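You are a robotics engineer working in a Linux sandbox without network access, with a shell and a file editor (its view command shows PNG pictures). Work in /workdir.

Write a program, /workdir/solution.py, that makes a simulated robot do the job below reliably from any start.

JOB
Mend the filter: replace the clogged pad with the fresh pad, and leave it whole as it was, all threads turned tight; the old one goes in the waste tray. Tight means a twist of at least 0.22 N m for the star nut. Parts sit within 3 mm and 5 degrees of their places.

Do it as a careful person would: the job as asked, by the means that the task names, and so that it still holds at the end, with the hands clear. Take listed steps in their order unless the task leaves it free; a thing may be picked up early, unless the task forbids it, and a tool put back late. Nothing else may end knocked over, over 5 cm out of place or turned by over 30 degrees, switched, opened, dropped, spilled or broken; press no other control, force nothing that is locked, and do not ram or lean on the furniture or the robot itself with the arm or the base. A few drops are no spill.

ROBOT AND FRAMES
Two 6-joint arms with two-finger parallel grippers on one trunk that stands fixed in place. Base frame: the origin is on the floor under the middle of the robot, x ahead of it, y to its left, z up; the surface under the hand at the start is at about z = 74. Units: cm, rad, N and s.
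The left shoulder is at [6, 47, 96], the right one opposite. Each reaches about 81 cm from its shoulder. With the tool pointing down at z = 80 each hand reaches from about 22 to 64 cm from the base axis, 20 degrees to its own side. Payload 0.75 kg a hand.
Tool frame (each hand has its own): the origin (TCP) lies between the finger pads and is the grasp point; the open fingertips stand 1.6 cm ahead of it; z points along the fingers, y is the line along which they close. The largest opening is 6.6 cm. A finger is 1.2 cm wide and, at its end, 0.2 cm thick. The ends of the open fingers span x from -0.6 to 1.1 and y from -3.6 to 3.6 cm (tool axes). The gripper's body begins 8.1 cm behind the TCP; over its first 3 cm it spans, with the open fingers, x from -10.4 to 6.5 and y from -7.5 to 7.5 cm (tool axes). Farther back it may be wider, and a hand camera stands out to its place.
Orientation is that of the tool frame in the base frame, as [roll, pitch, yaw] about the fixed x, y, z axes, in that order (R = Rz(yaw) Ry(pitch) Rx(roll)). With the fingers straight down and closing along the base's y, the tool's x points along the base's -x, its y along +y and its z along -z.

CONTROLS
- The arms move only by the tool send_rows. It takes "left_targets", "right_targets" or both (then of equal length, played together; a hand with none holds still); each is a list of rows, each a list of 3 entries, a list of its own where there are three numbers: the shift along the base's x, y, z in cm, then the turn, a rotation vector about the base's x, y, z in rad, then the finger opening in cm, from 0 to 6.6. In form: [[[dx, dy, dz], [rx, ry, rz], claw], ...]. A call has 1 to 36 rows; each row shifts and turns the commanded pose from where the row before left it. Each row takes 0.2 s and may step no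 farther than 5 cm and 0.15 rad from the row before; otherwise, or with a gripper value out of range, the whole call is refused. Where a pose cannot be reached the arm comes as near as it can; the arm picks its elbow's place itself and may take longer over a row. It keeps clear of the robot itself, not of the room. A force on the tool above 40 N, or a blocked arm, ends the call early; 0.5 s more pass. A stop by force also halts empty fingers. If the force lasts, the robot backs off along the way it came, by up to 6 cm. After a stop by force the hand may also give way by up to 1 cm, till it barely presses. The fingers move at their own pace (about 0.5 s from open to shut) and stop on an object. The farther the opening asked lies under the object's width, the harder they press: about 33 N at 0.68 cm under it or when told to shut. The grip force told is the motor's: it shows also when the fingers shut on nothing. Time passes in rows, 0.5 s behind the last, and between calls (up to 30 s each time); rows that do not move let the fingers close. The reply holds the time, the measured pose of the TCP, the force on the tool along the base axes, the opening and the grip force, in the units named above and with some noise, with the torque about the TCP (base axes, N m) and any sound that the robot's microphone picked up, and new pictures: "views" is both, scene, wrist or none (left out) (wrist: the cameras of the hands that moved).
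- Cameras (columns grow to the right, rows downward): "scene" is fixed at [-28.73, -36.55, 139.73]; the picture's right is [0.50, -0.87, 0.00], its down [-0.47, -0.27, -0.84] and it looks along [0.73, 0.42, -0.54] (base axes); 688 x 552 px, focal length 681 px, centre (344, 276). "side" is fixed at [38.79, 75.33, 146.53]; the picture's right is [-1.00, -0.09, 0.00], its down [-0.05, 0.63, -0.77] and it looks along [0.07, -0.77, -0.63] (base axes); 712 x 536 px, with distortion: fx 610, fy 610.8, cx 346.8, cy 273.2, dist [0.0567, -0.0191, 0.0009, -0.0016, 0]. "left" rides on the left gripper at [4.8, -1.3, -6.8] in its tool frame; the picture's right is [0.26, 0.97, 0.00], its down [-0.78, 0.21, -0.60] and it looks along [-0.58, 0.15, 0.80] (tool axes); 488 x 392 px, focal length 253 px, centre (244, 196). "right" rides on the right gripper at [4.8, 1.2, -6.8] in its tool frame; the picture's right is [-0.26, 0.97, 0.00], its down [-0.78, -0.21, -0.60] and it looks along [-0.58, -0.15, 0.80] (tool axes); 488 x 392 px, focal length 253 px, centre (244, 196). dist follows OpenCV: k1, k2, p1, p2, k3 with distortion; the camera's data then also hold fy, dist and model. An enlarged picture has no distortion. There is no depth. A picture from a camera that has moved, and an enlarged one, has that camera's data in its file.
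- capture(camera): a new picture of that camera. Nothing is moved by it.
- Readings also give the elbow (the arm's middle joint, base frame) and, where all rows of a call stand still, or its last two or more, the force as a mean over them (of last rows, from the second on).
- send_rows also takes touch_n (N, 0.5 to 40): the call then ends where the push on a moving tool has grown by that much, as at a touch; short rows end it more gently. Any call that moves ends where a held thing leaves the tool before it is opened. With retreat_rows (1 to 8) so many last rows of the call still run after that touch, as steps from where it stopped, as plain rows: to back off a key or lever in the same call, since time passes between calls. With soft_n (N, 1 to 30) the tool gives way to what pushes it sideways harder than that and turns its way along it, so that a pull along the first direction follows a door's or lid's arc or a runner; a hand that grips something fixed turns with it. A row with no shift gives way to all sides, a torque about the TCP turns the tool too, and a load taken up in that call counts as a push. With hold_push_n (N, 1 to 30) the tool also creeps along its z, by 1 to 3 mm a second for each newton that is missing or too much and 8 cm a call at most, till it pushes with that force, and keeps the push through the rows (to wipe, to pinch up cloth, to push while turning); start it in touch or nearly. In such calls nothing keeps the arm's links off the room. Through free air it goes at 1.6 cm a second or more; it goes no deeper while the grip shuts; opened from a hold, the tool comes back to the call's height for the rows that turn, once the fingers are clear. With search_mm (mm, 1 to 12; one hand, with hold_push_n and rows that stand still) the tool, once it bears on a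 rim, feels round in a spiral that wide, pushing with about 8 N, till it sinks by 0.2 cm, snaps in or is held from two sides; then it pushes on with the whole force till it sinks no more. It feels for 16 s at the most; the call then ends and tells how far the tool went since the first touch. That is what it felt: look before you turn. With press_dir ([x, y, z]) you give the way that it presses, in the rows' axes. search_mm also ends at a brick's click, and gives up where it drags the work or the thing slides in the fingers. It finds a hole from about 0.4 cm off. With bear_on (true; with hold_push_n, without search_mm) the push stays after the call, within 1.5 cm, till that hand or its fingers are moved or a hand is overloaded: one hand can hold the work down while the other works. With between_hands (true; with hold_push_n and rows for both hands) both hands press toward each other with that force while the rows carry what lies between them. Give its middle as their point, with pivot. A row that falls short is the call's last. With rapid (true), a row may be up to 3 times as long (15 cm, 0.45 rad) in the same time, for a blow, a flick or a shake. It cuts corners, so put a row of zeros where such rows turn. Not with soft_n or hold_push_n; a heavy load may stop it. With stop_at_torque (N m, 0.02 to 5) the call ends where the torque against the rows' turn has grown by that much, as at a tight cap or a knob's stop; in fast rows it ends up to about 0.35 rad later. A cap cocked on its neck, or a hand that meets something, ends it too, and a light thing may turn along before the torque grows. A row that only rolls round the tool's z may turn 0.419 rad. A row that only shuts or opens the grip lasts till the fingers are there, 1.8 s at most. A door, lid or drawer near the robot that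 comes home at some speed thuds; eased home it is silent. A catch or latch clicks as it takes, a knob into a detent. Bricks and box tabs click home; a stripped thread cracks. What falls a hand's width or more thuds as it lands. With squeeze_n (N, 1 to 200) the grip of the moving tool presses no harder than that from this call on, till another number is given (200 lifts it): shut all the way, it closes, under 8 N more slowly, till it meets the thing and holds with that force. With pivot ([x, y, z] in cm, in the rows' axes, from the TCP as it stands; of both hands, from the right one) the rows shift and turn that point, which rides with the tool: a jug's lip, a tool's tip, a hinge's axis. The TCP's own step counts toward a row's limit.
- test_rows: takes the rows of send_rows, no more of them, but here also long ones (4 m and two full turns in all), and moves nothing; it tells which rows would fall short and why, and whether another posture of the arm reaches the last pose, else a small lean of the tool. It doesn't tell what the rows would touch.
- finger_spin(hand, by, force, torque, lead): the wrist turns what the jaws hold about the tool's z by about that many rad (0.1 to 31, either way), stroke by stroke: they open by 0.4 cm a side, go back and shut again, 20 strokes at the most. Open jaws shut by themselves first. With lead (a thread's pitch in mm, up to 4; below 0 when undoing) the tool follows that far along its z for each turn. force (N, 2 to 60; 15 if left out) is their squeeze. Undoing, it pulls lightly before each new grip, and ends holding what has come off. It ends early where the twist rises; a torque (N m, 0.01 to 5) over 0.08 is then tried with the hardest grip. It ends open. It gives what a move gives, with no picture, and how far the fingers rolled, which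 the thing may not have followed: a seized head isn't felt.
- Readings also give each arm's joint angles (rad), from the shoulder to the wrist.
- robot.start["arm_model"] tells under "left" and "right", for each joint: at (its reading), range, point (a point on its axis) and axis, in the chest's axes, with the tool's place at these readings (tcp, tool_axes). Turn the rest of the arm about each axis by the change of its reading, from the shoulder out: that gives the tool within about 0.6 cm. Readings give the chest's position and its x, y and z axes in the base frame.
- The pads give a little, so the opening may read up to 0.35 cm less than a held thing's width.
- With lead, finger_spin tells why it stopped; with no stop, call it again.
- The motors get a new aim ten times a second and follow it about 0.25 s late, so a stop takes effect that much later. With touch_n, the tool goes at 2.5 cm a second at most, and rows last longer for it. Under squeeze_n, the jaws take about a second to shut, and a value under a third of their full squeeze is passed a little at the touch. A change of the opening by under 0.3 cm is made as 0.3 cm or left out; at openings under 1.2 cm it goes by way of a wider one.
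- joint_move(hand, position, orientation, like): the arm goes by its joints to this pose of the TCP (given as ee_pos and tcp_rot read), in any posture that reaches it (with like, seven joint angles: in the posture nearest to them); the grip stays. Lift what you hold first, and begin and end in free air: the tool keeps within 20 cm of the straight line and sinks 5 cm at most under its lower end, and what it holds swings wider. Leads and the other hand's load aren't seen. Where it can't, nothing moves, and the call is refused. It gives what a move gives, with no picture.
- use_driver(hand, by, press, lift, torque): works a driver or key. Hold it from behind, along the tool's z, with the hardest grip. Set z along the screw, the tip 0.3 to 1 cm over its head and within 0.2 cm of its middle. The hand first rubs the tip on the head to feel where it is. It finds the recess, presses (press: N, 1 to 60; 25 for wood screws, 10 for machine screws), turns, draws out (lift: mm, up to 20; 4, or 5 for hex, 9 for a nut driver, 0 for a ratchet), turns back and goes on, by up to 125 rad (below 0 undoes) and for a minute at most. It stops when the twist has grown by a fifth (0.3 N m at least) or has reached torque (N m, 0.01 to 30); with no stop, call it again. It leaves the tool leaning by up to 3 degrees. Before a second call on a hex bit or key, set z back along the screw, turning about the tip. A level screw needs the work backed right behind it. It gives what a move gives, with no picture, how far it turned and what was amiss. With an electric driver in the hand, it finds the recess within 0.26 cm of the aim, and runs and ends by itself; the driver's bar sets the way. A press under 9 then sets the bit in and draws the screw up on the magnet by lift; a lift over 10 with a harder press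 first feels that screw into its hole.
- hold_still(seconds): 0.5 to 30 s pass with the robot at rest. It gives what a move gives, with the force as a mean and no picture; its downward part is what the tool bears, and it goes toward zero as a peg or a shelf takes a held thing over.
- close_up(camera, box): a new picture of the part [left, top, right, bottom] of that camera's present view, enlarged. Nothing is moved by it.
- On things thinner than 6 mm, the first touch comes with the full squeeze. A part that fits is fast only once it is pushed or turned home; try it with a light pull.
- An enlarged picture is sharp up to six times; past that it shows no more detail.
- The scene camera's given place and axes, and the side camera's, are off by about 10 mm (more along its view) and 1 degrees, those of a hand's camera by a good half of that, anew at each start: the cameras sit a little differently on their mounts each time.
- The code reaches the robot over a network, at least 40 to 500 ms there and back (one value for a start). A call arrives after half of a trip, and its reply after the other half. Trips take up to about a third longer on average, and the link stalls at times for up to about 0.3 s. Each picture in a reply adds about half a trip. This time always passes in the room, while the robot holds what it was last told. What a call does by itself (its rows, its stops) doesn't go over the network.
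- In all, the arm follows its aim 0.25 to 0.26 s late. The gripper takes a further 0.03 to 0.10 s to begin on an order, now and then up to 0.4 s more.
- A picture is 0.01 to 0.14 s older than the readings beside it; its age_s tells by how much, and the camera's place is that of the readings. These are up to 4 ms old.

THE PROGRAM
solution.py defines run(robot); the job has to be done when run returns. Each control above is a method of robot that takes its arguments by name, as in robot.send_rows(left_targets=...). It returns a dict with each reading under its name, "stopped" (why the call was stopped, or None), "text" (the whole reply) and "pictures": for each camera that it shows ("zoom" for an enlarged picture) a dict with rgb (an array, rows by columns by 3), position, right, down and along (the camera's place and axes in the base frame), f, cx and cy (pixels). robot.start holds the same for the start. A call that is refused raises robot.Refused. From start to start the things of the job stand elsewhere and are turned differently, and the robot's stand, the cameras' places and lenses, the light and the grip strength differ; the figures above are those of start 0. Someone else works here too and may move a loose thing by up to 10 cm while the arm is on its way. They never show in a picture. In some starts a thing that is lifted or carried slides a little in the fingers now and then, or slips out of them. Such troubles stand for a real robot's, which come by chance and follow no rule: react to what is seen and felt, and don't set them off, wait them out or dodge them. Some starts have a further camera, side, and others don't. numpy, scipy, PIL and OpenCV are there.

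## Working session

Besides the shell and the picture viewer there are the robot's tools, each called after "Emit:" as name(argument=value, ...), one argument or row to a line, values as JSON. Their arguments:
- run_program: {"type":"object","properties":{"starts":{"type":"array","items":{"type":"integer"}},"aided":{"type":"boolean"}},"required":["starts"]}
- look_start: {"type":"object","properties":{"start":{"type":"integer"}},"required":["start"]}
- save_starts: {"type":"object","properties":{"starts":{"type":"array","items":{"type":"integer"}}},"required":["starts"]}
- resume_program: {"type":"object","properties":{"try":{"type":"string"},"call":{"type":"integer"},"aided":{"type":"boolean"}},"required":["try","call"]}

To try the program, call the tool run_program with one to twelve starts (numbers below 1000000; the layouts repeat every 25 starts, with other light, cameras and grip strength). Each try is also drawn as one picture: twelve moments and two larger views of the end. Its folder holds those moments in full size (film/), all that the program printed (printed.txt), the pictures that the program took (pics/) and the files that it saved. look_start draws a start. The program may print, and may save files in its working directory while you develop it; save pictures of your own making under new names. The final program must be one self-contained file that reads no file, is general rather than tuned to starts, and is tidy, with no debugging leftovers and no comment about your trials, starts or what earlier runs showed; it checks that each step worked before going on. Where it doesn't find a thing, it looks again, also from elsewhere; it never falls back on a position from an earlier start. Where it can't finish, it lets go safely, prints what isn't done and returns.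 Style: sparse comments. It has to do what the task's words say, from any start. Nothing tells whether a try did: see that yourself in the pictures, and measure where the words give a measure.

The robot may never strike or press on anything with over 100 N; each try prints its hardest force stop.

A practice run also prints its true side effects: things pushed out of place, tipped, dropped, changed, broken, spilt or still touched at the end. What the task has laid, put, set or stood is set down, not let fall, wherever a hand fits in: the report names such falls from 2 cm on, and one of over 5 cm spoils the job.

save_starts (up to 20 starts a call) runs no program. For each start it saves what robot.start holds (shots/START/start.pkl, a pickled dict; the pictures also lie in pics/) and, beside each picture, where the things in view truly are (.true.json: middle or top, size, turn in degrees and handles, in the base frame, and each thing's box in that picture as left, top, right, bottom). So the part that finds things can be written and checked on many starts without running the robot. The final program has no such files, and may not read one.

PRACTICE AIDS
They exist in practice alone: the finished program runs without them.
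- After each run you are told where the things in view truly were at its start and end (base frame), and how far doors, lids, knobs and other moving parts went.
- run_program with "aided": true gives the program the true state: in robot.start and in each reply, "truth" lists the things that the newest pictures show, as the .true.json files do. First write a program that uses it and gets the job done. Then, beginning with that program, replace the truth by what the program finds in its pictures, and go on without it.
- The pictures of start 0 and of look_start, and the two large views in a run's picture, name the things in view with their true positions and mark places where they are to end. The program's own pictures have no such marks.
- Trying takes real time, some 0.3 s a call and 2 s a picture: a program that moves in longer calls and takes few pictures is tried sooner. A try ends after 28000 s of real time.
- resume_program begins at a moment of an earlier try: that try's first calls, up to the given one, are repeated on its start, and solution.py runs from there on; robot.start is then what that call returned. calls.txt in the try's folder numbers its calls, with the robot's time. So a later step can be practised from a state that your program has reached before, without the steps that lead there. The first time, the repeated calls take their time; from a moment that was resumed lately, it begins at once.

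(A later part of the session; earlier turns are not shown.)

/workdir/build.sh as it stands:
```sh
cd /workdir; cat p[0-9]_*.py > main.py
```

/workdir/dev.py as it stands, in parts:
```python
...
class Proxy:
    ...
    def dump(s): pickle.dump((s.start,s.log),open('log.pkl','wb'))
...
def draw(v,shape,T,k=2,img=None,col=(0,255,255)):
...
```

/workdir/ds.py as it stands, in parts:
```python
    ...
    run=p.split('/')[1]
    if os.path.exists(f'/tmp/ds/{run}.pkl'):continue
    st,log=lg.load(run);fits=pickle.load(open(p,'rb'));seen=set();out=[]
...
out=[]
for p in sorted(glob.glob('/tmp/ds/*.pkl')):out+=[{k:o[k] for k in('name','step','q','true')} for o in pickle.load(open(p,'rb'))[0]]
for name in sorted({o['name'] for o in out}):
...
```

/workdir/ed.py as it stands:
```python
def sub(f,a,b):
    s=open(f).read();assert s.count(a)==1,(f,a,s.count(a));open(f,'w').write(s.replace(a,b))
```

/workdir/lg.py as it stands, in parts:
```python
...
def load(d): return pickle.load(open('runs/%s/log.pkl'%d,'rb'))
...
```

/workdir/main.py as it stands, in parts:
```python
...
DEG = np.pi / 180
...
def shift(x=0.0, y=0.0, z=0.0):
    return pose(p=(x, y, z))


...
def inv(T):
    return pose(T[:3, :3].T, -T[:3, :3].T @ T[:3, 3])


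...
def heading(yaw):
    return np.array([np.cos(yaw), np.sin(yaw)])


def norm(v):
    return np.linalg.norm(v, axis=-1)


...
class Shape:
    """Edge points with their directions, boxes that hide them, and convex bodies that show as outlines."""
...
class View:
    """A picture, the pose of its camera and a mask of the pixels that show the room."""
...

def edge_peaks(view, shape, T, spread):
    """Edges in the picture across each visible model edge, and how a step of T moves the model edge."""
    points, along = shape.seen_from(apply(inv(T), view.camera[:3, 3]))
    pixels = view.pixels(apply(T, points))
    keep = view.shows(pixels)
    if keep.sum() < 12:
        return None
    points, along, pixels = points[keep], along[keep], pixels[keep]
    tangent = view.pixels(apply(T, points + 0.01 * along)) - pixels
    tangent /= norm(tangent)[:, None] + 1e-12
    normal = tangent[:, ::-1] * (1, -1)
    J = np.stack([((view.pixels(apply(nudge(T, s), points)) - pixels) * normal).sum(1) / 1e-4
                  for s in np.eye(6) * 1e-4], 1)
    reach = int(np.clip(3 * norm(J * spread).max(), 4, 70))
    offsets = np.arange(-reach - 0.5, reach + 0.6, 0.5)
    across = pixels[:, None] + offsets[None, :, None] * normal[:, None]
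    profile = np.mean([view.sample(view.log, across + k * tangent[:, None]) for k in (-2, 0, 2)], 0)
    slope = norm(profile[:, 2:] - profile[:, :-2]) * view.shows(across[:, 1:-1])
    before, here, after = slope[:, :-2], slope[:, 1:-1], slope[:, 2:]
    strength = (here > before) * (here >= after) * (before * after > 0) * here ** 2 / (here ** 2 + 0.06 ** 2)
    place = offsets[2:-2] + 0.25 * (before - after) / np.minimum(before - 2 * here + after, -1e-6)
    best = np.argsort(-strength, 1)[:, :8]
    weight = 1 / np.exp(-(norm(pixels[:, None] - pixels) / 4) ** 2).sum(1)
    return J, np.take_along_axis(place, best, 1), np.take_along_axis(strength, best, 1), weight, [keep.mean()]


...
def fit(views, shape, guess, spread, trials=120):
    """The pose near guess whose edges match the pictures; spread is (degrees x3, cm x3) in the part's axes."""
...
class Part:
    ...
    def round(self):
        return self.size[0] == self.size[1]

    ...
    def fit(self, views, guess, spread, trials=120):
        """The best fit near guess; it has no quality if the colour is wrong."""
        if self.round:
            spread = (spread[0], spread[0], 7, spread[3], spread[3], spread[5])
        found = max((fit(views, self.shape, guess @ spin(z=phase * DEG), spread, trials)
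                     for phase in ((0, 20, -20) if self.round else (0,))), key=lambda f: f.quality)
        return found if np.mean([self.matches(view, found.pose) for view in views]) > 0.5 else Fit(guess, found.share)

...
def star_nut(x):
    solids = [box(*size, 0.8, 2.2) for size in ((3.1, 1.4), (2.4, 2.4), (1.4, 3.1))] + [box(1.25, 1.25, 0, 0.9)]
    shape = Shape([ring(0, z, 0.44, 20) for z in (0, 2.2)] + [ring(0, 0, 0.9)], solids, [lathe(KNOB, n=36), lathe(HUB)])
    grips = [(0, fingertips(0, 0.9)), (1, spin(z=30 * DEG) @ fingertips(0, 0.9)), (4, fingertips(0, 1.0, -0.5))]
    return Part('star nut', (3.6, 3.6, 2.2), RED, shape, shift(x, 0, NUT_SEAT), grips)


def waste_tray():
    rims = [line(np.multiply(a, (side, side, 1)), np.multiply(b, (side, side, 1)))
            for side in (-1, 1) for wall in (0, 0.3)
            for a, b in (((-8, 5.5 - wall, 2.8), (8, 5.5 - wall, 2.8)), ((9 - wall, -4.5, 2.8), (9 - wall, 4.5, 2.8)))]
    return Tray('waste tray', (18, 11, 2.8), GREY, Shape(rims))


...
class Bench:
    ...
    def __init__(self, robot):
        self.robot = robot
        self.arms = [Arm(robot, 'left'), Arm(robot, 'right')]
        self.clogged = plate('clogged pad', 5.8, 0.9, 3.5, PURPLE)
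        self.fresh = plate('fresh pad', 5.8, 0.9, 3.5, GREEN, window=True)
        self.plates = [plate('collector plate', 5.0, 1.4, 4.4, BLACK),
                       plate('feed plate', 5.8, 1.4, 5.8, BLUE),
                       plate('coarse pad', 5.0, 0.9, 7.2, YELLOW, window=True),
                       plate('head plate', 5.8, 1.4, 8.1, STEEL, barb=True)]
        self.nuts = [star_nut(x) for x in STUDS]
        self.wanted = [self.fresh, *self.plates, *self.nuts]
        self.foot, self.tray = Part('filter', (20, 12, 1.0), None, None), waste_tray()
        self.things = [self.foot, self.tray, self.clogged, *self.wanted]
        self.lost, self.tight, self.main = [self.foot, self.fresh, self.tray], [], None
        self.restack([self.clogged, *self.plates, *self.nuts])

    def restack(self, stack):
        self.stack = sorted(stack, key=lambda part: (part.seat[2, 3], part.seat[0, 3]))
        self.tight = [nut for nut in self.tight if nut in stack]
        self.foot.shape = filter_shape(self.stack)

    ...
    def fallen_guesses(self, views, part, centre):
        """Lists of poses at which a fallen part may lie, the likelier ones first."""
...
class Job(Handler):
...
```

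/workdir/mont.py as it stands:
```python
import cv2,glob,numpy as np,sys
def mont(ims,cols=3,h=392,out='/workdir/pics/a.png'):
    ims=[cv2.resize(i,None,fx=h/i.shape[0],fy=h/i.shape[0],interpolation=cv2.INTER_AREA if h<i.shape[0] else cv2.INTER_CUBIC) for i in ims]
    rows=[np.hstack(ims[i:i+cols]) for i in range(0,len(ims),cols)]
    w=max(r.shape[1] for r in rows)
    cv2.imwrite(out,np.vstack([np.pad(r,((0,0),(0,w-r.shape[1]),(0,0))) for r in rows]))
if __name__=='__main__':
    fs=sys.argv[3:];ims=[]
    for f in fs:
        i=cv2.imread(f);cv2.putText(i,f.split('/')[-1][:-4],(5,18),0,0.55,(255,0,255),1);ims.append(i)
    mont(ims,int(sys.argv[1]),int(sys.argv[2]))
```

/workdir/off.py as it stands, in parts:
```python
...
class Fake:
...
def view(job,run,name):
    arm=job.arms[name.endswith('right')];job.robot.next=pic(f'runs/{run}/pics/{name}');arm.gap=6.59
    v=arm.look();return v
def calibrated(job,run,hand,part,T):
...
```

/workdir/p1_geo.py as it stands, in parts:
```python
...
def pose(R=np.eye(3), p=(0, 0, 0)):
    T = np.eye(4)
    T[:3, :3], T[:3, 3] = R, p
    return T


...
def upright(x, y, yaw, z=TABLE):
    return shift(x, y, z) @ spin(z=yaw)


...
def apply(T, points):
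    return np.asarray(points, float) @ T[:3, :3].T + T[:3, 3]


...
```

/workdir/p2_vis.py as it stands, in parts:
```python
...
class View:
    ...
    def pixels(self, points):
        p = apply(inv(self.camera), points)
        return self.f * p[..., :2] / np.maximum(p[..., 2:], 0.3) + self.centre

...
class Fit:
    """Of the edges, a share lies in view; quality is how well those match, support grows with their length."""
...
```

```bash
cd /workdir; cat > t13.py <<'EOF'
import glob,pickle,sys,inspect
import main
from main import *
src=inspect.getsource(main.edge_peaks)
def variant(c,wide=0):
    s=src.replace('0.06 ** 2','%g ** 2'%c)
    if wide:
        s=s.replace("    strength = ","    pad=np.pad(profile,((0,0),(%d,%d),(0,0)),'edge');size=norm(pad[:,%d:]-pad[:,:-%d])\n    strength = "%(wide-2,wide-2,2*wide,2*wide)).replace("here ** 2 / (here ** 2","size ** 2 / (size ** 2")
    g=dict(vars(main));exec(s,g);return g['edge_peaks']
V={'c06':variant(.06),'c04':variant(.04),'c03':variant(.03),'w2c06':variant(.06,2),'w3c08':variant(.08,3)}
res=[];rng=np.random.default_rng(0)
for p in sorted(glob.glob('/tmp/ds/*.pkl'))[int(sys.argv[1])::2]:
    out,pics=pickle.load(open(p,'rb'))
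    for name in('head plate','filter','waste tray','star nut','coarse pad'):
        L=sorted([o for o in out if o['name']==name and o['true'] and o['step'] in('spot','sight')],key=lambda o:o['q'])
        for o in L[:3]:
            v=View(pics[o['i']],o['cam']);v.clear=np.unpackbits(o['clear']).reshape(v.clear.shape);sh=Shape(*o['shape'])
            r=dict(name=name,run=o['run'],i=o['i'],step=o['step'],q0=o['q'])
            off=shift(*(heading(rng.uniform(0,6.3))*rng.uniform(3,8)))@o['T']
            for k,fn in V.items():
                main.edge_peaks=fn
                r[k]=main.fit([v],sh,o['T'],(.5,.5,1,.1,.1,.1),9).quality
                f=main.fit([v],sh,off,(1.5,1.5,3,.5,.5,.3),60);r['n'+k]=f.quality if f.share>.45 else np.nan
            res.append(r)
pickle.dump(res,open('/tmp/r13_%s.pkl'%sys.argv[1],'wb'))
EOF
export OMP_NUM_THREADS=1 OPENBLAS_NUM_THREADS=1; (timeout 550 python3 t13.py 0 & timeout 550 python3 t13.py 1; wait); cat > t14.py <<'EOF'
import pickle,numpy as np
R=pickle.load(open('/tmp/r13_0.pkl','rb'))+pickle.load(open('/tmp/r13_1.pkl','rb'))
for name in sorted({r['name'] for r in R}):
    L=[r for r in R if r['name']==name];print(name,len(L))
    for k in [k for k in L[0] if 'n'+k in L[0]]:
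        print('   %6s true'%k,np.percentile([r[k] for r in L],(0,3,10,50)).round(2),' false',np.nanpercentile([r['n'+k] for r in L],(50,90,97,100)).round(2))
    print('  ',[(r['run'],r['i'],r['step'],round(r['q0'],2)) for r in sorted(L,key=lambda r:r['q0'])[:4]])
EOF
python3 t14.py
```

```text
coarse pad 98
      c06 true [0.56 0.61 0.64 0.7 ]  false [0.19 0.35 0.39 0.49]
      c04 true [0.57 0.62 0.66 0.72]  false [0.22 0.37 0.41 0.51]
      c03 true [0.59 0.63 0.66 0.73]  false [0.23 0.38 0.41 0.52]
    w2c06 true [0.58 0.63 0.66 0.72]  false [0.22 0.37 0.4  0.52]
    w3c08 true [0.58 0.63 0.66 0.73]  false [0.22 0.37 0.4  0.51]
   [('025_start56', 710, 'sight', np.float64(0.56)), ('025_start51', 427, 'sight', np.float64(0.59)), ('019_start14', 493, 'spot', np.float64(0.59)), ('018_start34', 575, 'sight', np.float64(0.6))]
filter 111
      c06 true [0.29 0.44 0.5  0.61]  false [0.21 0.4  0.58 0.62]
      c04 true [0.34 0.49 0.54 0.65]  false [0.23 0.45 0.62 0.66]
      c03 true [0.39 0.52 0.57 0.67]  false [0.26 0.46 0.64 0.68]
    w2c06 true [0.35 0.5  0.55 0.65]  false [0.24 0.44 0.65 0.7 ]
    w3c08 true [0.34 0.49 0.53 0.62]  false [0.23 0.44 0.61 0.63]
   [('016_start4', 5, 'spot', np.float64(0.29)), ('019_start19', 631, 'sight', np.float64(0.44)), ('016_start23', 302, 'spot', np.float64(0.44)), ('016_start23', 308, 'spot', np.float64(0.44))]
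head plate 100
      c06 true [0.34 0.5  0.55 0.62]  false [0.15 0.34 0.4  0.45]
      c04 true [0.38 0.55 0.6  0.67]  false [0.18 0.38 0.46 0.49]
      c03 true [0.41 0.58 0.63 0.69]  false [0.21 0.41 0.48 0.5 ]
    w2c06 true [0.39 0.56 0.61 0.67]  false [0.19 0.38 0.47 0.49]
    w3c08 true [0.39 0.55 0.59 0.65]  false [0.19 0.36 0.45 0.48]
   [('016_start23', 209, 'sight', np.float64(0.35)), ('016_start23', 196, 'spot', np.float64(0.38)), ('025_start56', 740, 'sight', np.float64(0.47)), ('025_start56', 766, 'sight', np.float64(0.5))]
star nut 112
      c06 true [0.41 0.47 0.54 0.66]  false [0.06 0.13 0.22 0.24]
      c04 true [0.42 0.47 0.54 0.67]  false [0.07 0.19 0.27 0.28]
      c03 true [0.43 0.48 0.55 0.67]  false [0.09 0.24 0.31 0.33]
    w2c06 true [0.43 0.48 0.54 0.67]  false [0.08 0.21 0.27 0.3 ]
    w3c08 true [0.43 0.48 0.54 0.67]  false [0.09 0.22 0.28 0.3 ]
   [('016_start1', 622, 'spot', np.float64(0.41)), ('016_start1', 616, 'spot', np.float64(0.42)), ('016_start1', 604, 'spot', np.float64(0.43)), ('025_start56', 882, 'spot', np.float64(0.46))]
waste tray 100
      c06 true [0.25 0.44 0.58 0.66]  false [0.15 0.35 0.4  0.51]
      c04 true [0.29 0.51 0.64 0.73]  false [0.19 0.4  0.47 0.56]
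      c03 true [0.32 0.55 0.67 0.77]  false [0.22 0.42 0.5  0.57]
    w2c06 true [0.32 0.53 0.64 0.74]  false [0.21 0.4  0.47 0.55]
    w3c08 true [0.32 0.52 0.61 0.7 ]  false [0.2  0.38 0.44 0.53]
   [('018_start49', 44, 'spot', np.float64(0.25)), ('018_start34', 38, 'spot', np.float64(0.32)), ('016_start16', 254, 'spot', np.float64(0.42)), ('016_start24', 40, 'spot', np.float64(0.43))]
```

```bash
cd /workdir; cat > t15.py <<'EOF'
import pickle,sys
from main import *
from dev import draw
from mont import mont
ims=[]
for a in sys.argv[1:]:
    run,i,name=a.split(':');out,pics=pickle.load(open(f'/tmp/ds/{run}.pkl','rb'))
    o=[o for o in out if o['i']==int(i) and o['name'].startswith(name) and o['true']][0]
    v=View(pics[o['i']],o['cam']);v.clear=np.unpackbits(o['clear']).reshape(v.clear.shape)
    im=draw(v,Shape(*o['shape']),o['T']);cv2.putText(im,'%s %.2f d%.1f'%(a,o['q'],o['d']),(5,30),0,1,(255,0,255),2);ims.append(im)
mont(ims,3,420)
EOF
python3 t15.py 016_start1:622:star 025_start56:882:star 018_start49:44:waste 018_start34:38:waste 016_start23:209:head 025_start56:740:head 019_start19:631:filter 016_start23:302:filter 016_start24:40:waste
```

```text
(no output)
```

View /workdir/pics/a.png

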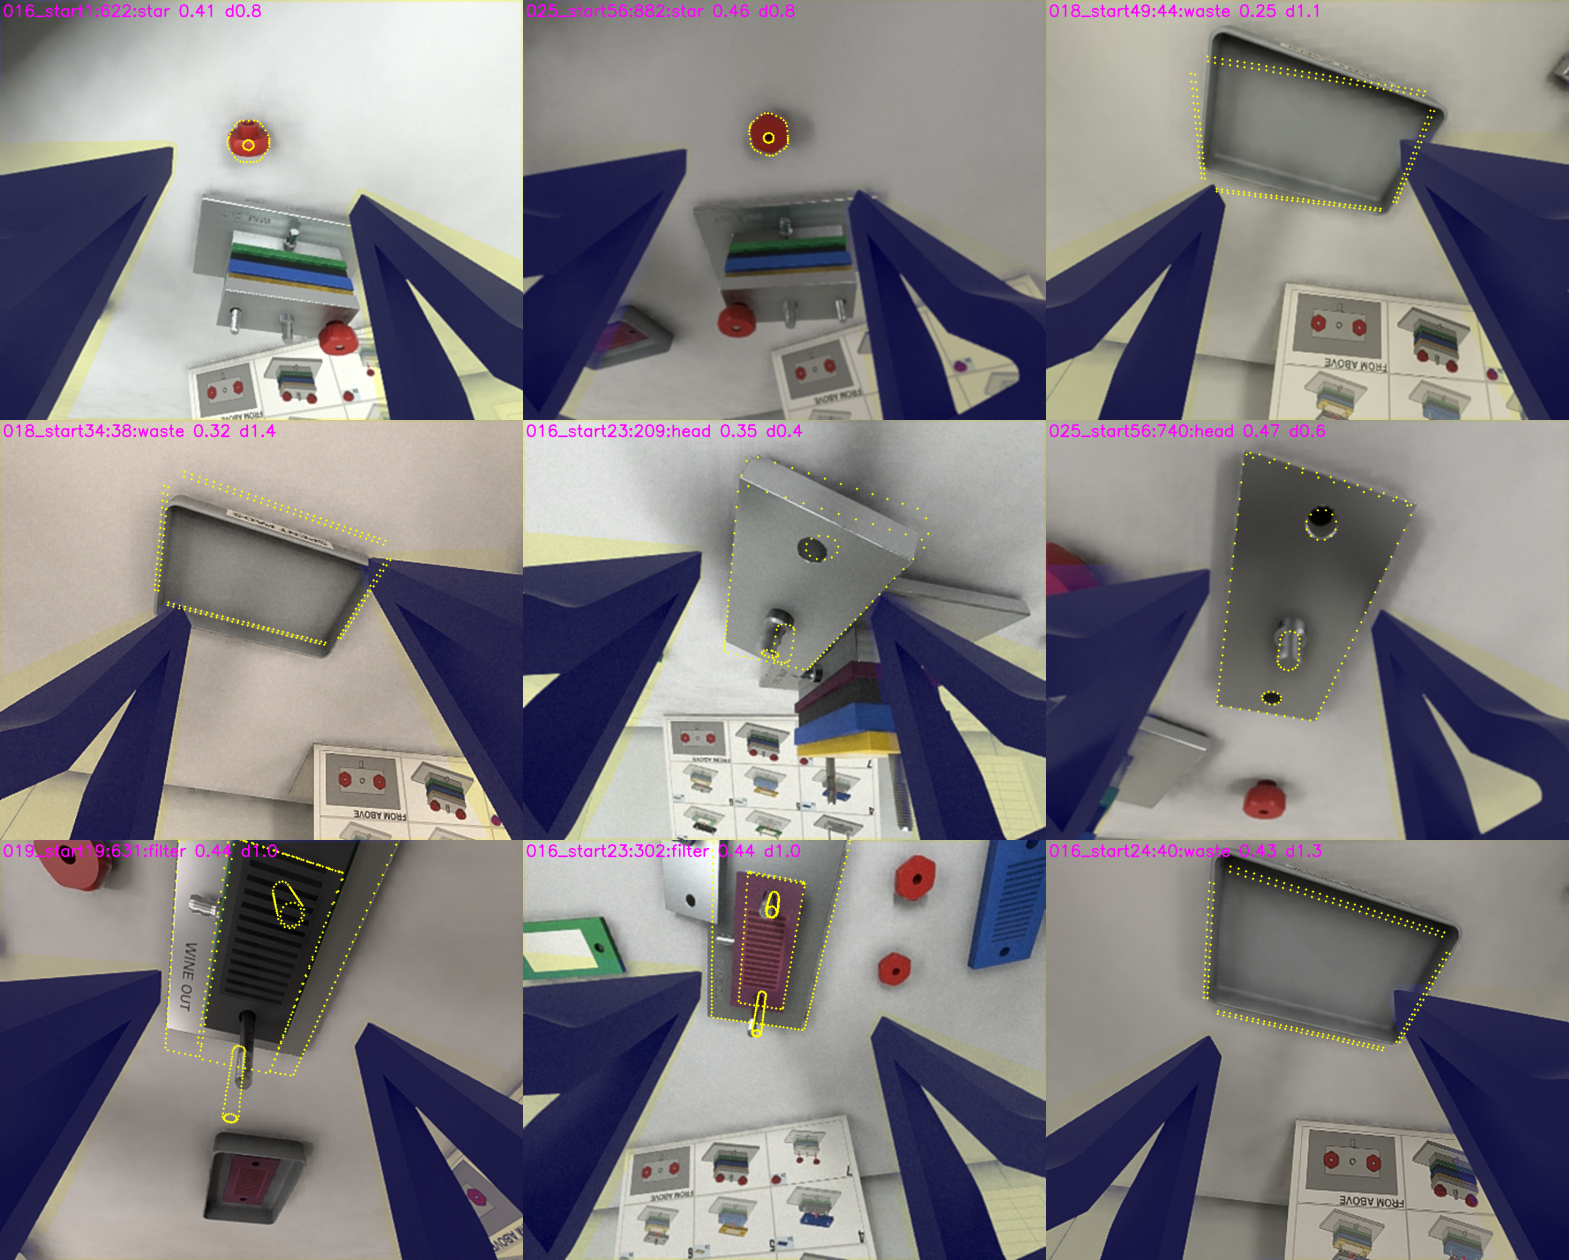

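```bash
cd /workdir; python3 - <<'EOF'
from ed import sub
sub('p2_vis.py','0.06 ** 2','0.04 ** 2')
EOF
sh build.sh; cat > t16.py <<'EOF'
"""survey replay: best true and best false quality in each logged survey"""
from off import *
import sys
st=pickle.load(open('runs/025_start52/log.pkl','rb'))[0];job=Job(Fake(st));allS=[]
for p in sorted(glob.glob('runs/*/surveys.pkl')):
    S=pickle.load(open(p,'rb'))
    allS+=[(p.split('/')[1],k) for k in range(min(len(S),7))]
for run,k in allS[int(sys.argv[1])::2]:
    s=pickle.load(open(f'runs/{run}/surveys.pkl','rb'))[k]
    if 'index' not in s:continue
    for t,P in zip(job.things,s['poses']):t.pose=P
    job.restack([job.things[i] for i in s['stack']]);job.lost=[job.things[i] for i in s['lost']];part=job.things[s['index']]
    views=[]
    for rgb,f,c,cam,clear in s['views']:
        v=View(dict(rgb=rgb,f=f,cx=c[0]+.5,cy=c[1]+.5,right=[1,0,0],down=[0,1,0],along=[0,0,1],position=[0,0,0]),cam);v.clear=np.unpackbits(clear).reshape(v.clear.shape);views.append(v)
    T={(tuple(x['centre']),x['tilt']) for x in s['truth'] if 'centre' in x};good,bad=Fit(),Fit()
    for g in job.fallen_guesses(views,part,s['centre']):
        for G in g:
            f=part.fit(views,G,(6,6,5,.6,.6,.7),200)
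            if f.share<.45 or not f.quality:continue
            d=min([norm(apply(f.pose,(0,0,part.size[2]/2))[:2]-c[:2]) for c,_ in T]+[99])
            if d<2 and f.quality>good.quality:good=f
            if d>=2 and f.quality>bad.quality:bad=f
        if good.quality>.63:break
    print(run,k,part.name,'true %.2f'%good.quality,'false %.2f s%.0f'%(bad.quality,bad.support),bad.pose[:3,3].round(0) if bad.quality else '',list(T)[:2],flush=True)
EOF
export OMP_NUM_THREADS=1 OPENBLAS_NUM_THREADS=1; (timeout 560 python3 t16.py 0 > /tmp/a0 & timeout 560 python3 t16.py 1 > /tmp/a1; wait); sort /tmp/a0 /tmp/a1 | cut -c1-170
```

```text
018_start11 0 coarse pad true 0.77 false 0.00 s0  [((59.0, 42.3, 74.4), 0)]
018_start11 1 coarse pad true 0.79 false 0.24 s-13 [49. 43. 74.] [((59.0, 42.3, 74.4), 0)]
018_start20 0 star nut true 0.56 false 0.00 s0  [((39.5, 25.7, 75.1), 0), ((47.7, 23.6, 75.1), 0)]
018_start20 1 head plate true 0.62 false 0.47 s19 [39. 14. 82.] [((28.8, 29.3, 75.8), 0)]
018_start27 0 clogged pad true 0.86 false 0.59 s45 [34. -7. 74.] [((33.4, -3.8, 74.4), 0)]
018_start27 1 clogged pad true 0.90 false 0.55 s50 [31. -2. 74.] [((33.4, -3.8, 74.4), 0)]
018_start34 0 coarse pad true 0.64 false 0.20 s-8 [16. 17. 74.] [((37.7, 31.9, 74.4), 0)]
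018_start34 1 coarse pad true 0.65 false 0.30 s-0 [28. 32. 74.] [((37.7, 31.9, 74.4), 0)]
018_start35 0 clogged pad true 0.74 false 0.63 s15 [41. 37. 74.] [((30.5, 49.4, 74.4), 0)]
018_start35 1 clogged pad true 0.79 false 0.54 s40 [30.  3. 74.] [((29.3, 5.1, 74.4), 0)]
018_start35 2 fresh pad true 0.76 false 0.00 s0  [((27.4, 2.0, 74.4), 0)]
018_start38 0 clogged pad true 0.87 false 0.53 s43 [28. 11. 74.] [((28.9, 8.2, 74.4), 0)]
018_start38 1 clogged pad true 0.87 false 0.52 s41 [28.  9. 74.] [((29.3, 6.2, 74.4), 0)]
018_start38 2 clogged pad true 0.83 false 0.53 s42 [30.  3. 74.] [((31.2, 6.0, 74.4), 0)]
018_start38 3 fresh pad true 0.80 false 0.00 s0  [((35.2, 11.9, 75.2), 172)]
018_start38 4 fresh pad true 0.79 false 0.47 s48 [33. 11. 75.] [((35.2, 11.9, 75.2), 172)]
019_start0 0 star nut true 0.64 false 0.00 s0  [((46.0, 26.1, 75.1), 0), ((49.9, 18.2, 75.1), 0)]
019_start0 1 clogged pad true 0.89 false 0.55 s45 [ 49. -10.  74.] [((45.7, -9.2, 74.4), 0)]
019_start0 2 clogged pad true 0.83 false 0.62 s54 [ 57. -22.  74.] [((57.0, -24.7, 74.8), 0)]
019_start1 0 star nut true 0.58 false 0.00 s0  [((44.3, 12.1, 84.6), 0), ((36.0, 20.1, 75.1), 0)]
019_start1 1 feed plate true 0.68 false 0.00 s0  [((47.7, 15.4, 80.5), 0)]
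019_start1 2 clogged pad true 0.77 false 0.52 s39 [32. -4. 74.] [((32.0, 0.4, 74.4), 0)]
019_start1 3 clogged pad true 0.79 false 0.59 s50 [32. -7. 74.] [((32.0, -3.6, 74.4), 0)]
019_start12 0 star nut true 0.68 false 0.00 s0  [((40.7, 23.0, 84.6), 0), ((41.4, 5.8, 75.1), 180)]
019_start12 1 star nut true 0.66 false 0.00 s0  [((40.7, 23.0, 84.6), 0), ((41.4, 5.8, 75.1), 180)]
019_start12 2 star nut true 0.62 false 0.00 s0  [((40.7, 23.0, 84.6), 0), ((55.8, 24.6, 75.1), 180)]
019_start12 3 star nut true 0.76 false 0.00 s0  [((47.6, 30.3, 75.8), 90), ((40.7, 23.0, 84.6), 0)]
019_start12 4 star nut true 0.75 false 0.00 s0  [((47.6, 30.3, 75.8), 90), ((40.7, 23.0, 84.6), 0)]
019_start12 5 star nut true 0.64 false 0.00 s0  [((40.7, 23.0, 84.6), 0), ((53.4, 27.4, 75.1), 0)]
019_start12 6 head plate true 0.70 false 0.62 s31 [43. 23. 81.] [((48.6, 37.4, 75.8), 0)]
019_start14 0 star nut true 0.55 false 0.00 s0  [((46.3, -14.8, 75.1), 0), ((36.2, -20.9, 75.1), 0)]
019_start16 0 star nut true 0.77 false 0.38 s5 [56. 26. 86.] [((52.2, 29.8, 84.6), 0), ((54.6, 22.6, 85.3), 90)]
019_start17 0 head plate true 0.70 false 0.44 s22 [46. 16. 74.] [((34.5, 27.4, 75.8), 0)]
019_start17 1 star nut true 0.68 false 0.00 s0  [((40.8, 2.4, 84.6), 0), ((45.9, 12.1, 84.6), 0)]
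019_start17 2 star nut true 0.64 false 0.00 s0  [((34.3, 17.5, 75.1), 0), ((45.9, 12.1, 84.6), 0)]
019_start19 0 clogged pad true 0.86 false 0.53 s43 [27. -5. 74.] [((26.3, -7.2, 74.4), 0)]
019_start19 1 clogged pad true 0.78 false 0.55 s25 [40. -6. 74.] [((35.5, -8.2, 74.4), 0)]
019_start19 2 clogged pad true 0.84 false 0.52 s41 [37. -6. 74.] [((35.5, -8.2, 74.4), 0)]
019_start19 3 feed plate true 0.79 false 0.53 s46 [54. 22. 80.] [((52.7, 17.5, 80.5), 0)]
019_start21 0 clogged pad true 0.79 false 0.52 s31 [20. 14. 74.] [((22.4, 11.3, 74.4), 0)]
019_start21 1 clogged pad true 0.68 false 0.46 s29 [23.  9. 74.] [((22.4, 11.3, 74.4), 0)]
019_start21 2 fresh pad true 0.71 false 0.00 s0  [((44.7, 11.6, 77.9), 0)]
019_start21 3 coarse pad true 0.71 false 0.27 s-6 [26. 36. 74.] [((37.2, 35.9, 74.4), 0)]
019_start22 0 star nut true 0.75 false 0.00 s0  [((48.8, 11.1, 84.6), 0), ((51.6, 25.7, 75.1), 0)]
019_start22 1 head plate true 0.74 false 0.52 s31 [43. 21. 74.] [((45.7, 42.1, 75.8), 0)]
019_start22 2 head plate true 0.75 false 0.48 s17 [43. 23. 75.] [((45.7, 42.1, 75.8), 0)]
019_start22 3 head plate true 0.00 false 0.50 s40 [45. 17. 80.] [((46.6, 28.5, 76.6), 19)]
019_start22 4 head plate true 0.73 false 0.51 s20 [45. 11. 77.] [((46.6, 28.5, 76.6), 19)]
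019_start3 0 star nut true 0.62 false 0.00 s0  [((54.5, 29.2, 75.1), 0), ((47.3, 14.1, 84.9), 39)]
019_start3 1 star nut true 0.64 false 0.00 s0  [((54.5, 29.2, 75.1), 0), ((29.4, 16.7, 75.4), 39)]
019_start3 2 star nut true 0.52 false 0.00 s0  [((54.5, 29.2, 75.1), 0), ((34.9, 29.0, 75.1), 0)]
019_start3 3 feed plate true 0.71 false 0.00 s0  [((46.3, 17.6, 80.5), 0)]
019_start3 4 fresh pad true 0.72 false 0.00 s0  [((46.4, 17.6, 77.9), 0)]
019_start3 5 collector plate true 0.78 false 0.40 s15 [22. 30. 76.] [((23.1, 32.8, 74.7), 0)]
019_start3 6 collector plate true 0.67 false 0.43 s20 [23. 28. 74.] [((23.1, 32.8, 74.7), 0)]
019_start7 0 clogged pad true 0.77 false 0.79 s35 [26. -8. 74.] [((42.0, -4.2, 74.4), 0)]
019_start8 0 star nut true 0.61 false 0.00 s0  [((47.7, 22.0, 75.1), 0), ((48.1, 11.4, 84.6), 0)]
019_start8 1 clogged pad true 0.69 false 0.00 s0  [((51.8, 14.4, 77.9), 0)]
019_start8 2 collector plate true 0.77 false 0.00 s0  [((56.4, 47.4, 74.7), 0)]
019_start8 3 collector plate true 0.80 false 0.43 s22 [50. 48. 74.] [((56.4, 47.4, 74.7), 0)]
019_start8 4 star nut true 0.72 false 0.00 s0  [((48.1, 11.4, 84.6), 0), ((49.2, 33.2, 75.1), 180)]
019_start8 5 star nut true 0.65 false 0.00 s0  [((48.1, 11.4, 84.6), 0), ((49.2, 33.2, 75.1), 180)]
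019_start8 6 star nut true 0.79 false 0.00 s0  [((48.1, 11.4, 84.6), 0), ((44.3, 22.7, 75.8), 90)]
023_start16 0 star nut true 0.74 false 0.00 s0  [((52.2, 29.8, 84.6), 0), ((55.1, 23.5, 85.2), 90)]
023_start16 1 star nut true 0.66 false 0.00 s0  [((45.8, 18.2, 75.4), 39), ((52.2, 29.8, 84.6), 0)]
023_start16 2 star nut true 0.57 false 0.00 s0  [((52.2, 29.8, 84.6), 0), ((43.4, 21.2, 75.1), 0)]
025_start56 0 collector plate true 0.69 false 0.47 s32 [28. 21. 74.] [((28.3, 18.4, 74.7), 0)]
```

```bash
cd /workdir; cat > t17.py <<'EOF'
from off import *
ims=[]
for start,names,guess in(('54',('387_right','389_right','409_right','461_right','486_right'),upright(30,-21.7,-72*DEG)),):
    st=pickle.load(open(f'runs/025_start{start}/log.pkl','rb'))[0];job=Job(Fake(st));run='024_start'+start
    print(calibrated(job,run,'right',job.fresh,guess),job.fresh.pose[:3,3])
    for n in names:
        v=view(job,run,n);im=cv2.resize((255*(v.rgb[...,::-1]/255)**.5).astype(np.uint8),None,fx=2,fy=2)
        for (x,z),col in(((18,83.3),(0,255,255)),((18,77),(0,0,255)),((18,74),(255,0,0)),((18,80),(0,255,0))):
            P=np.array([(x,y,z) for y in range(-70,71)]);P=P[apply(inv(v.camera),P)[:,2]>1]
            for u in v.pixels(P):cv2.circle(im,tuple((u*2).astype(int)),2,col,-1)
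        ims.append(im)
mont(ims,3,420)
EOF
python3 t17.py
```

```text
[0.33 0.35 0.51 0.66 0.29 0.69] [ 29.62 -21.95  73.98]
```

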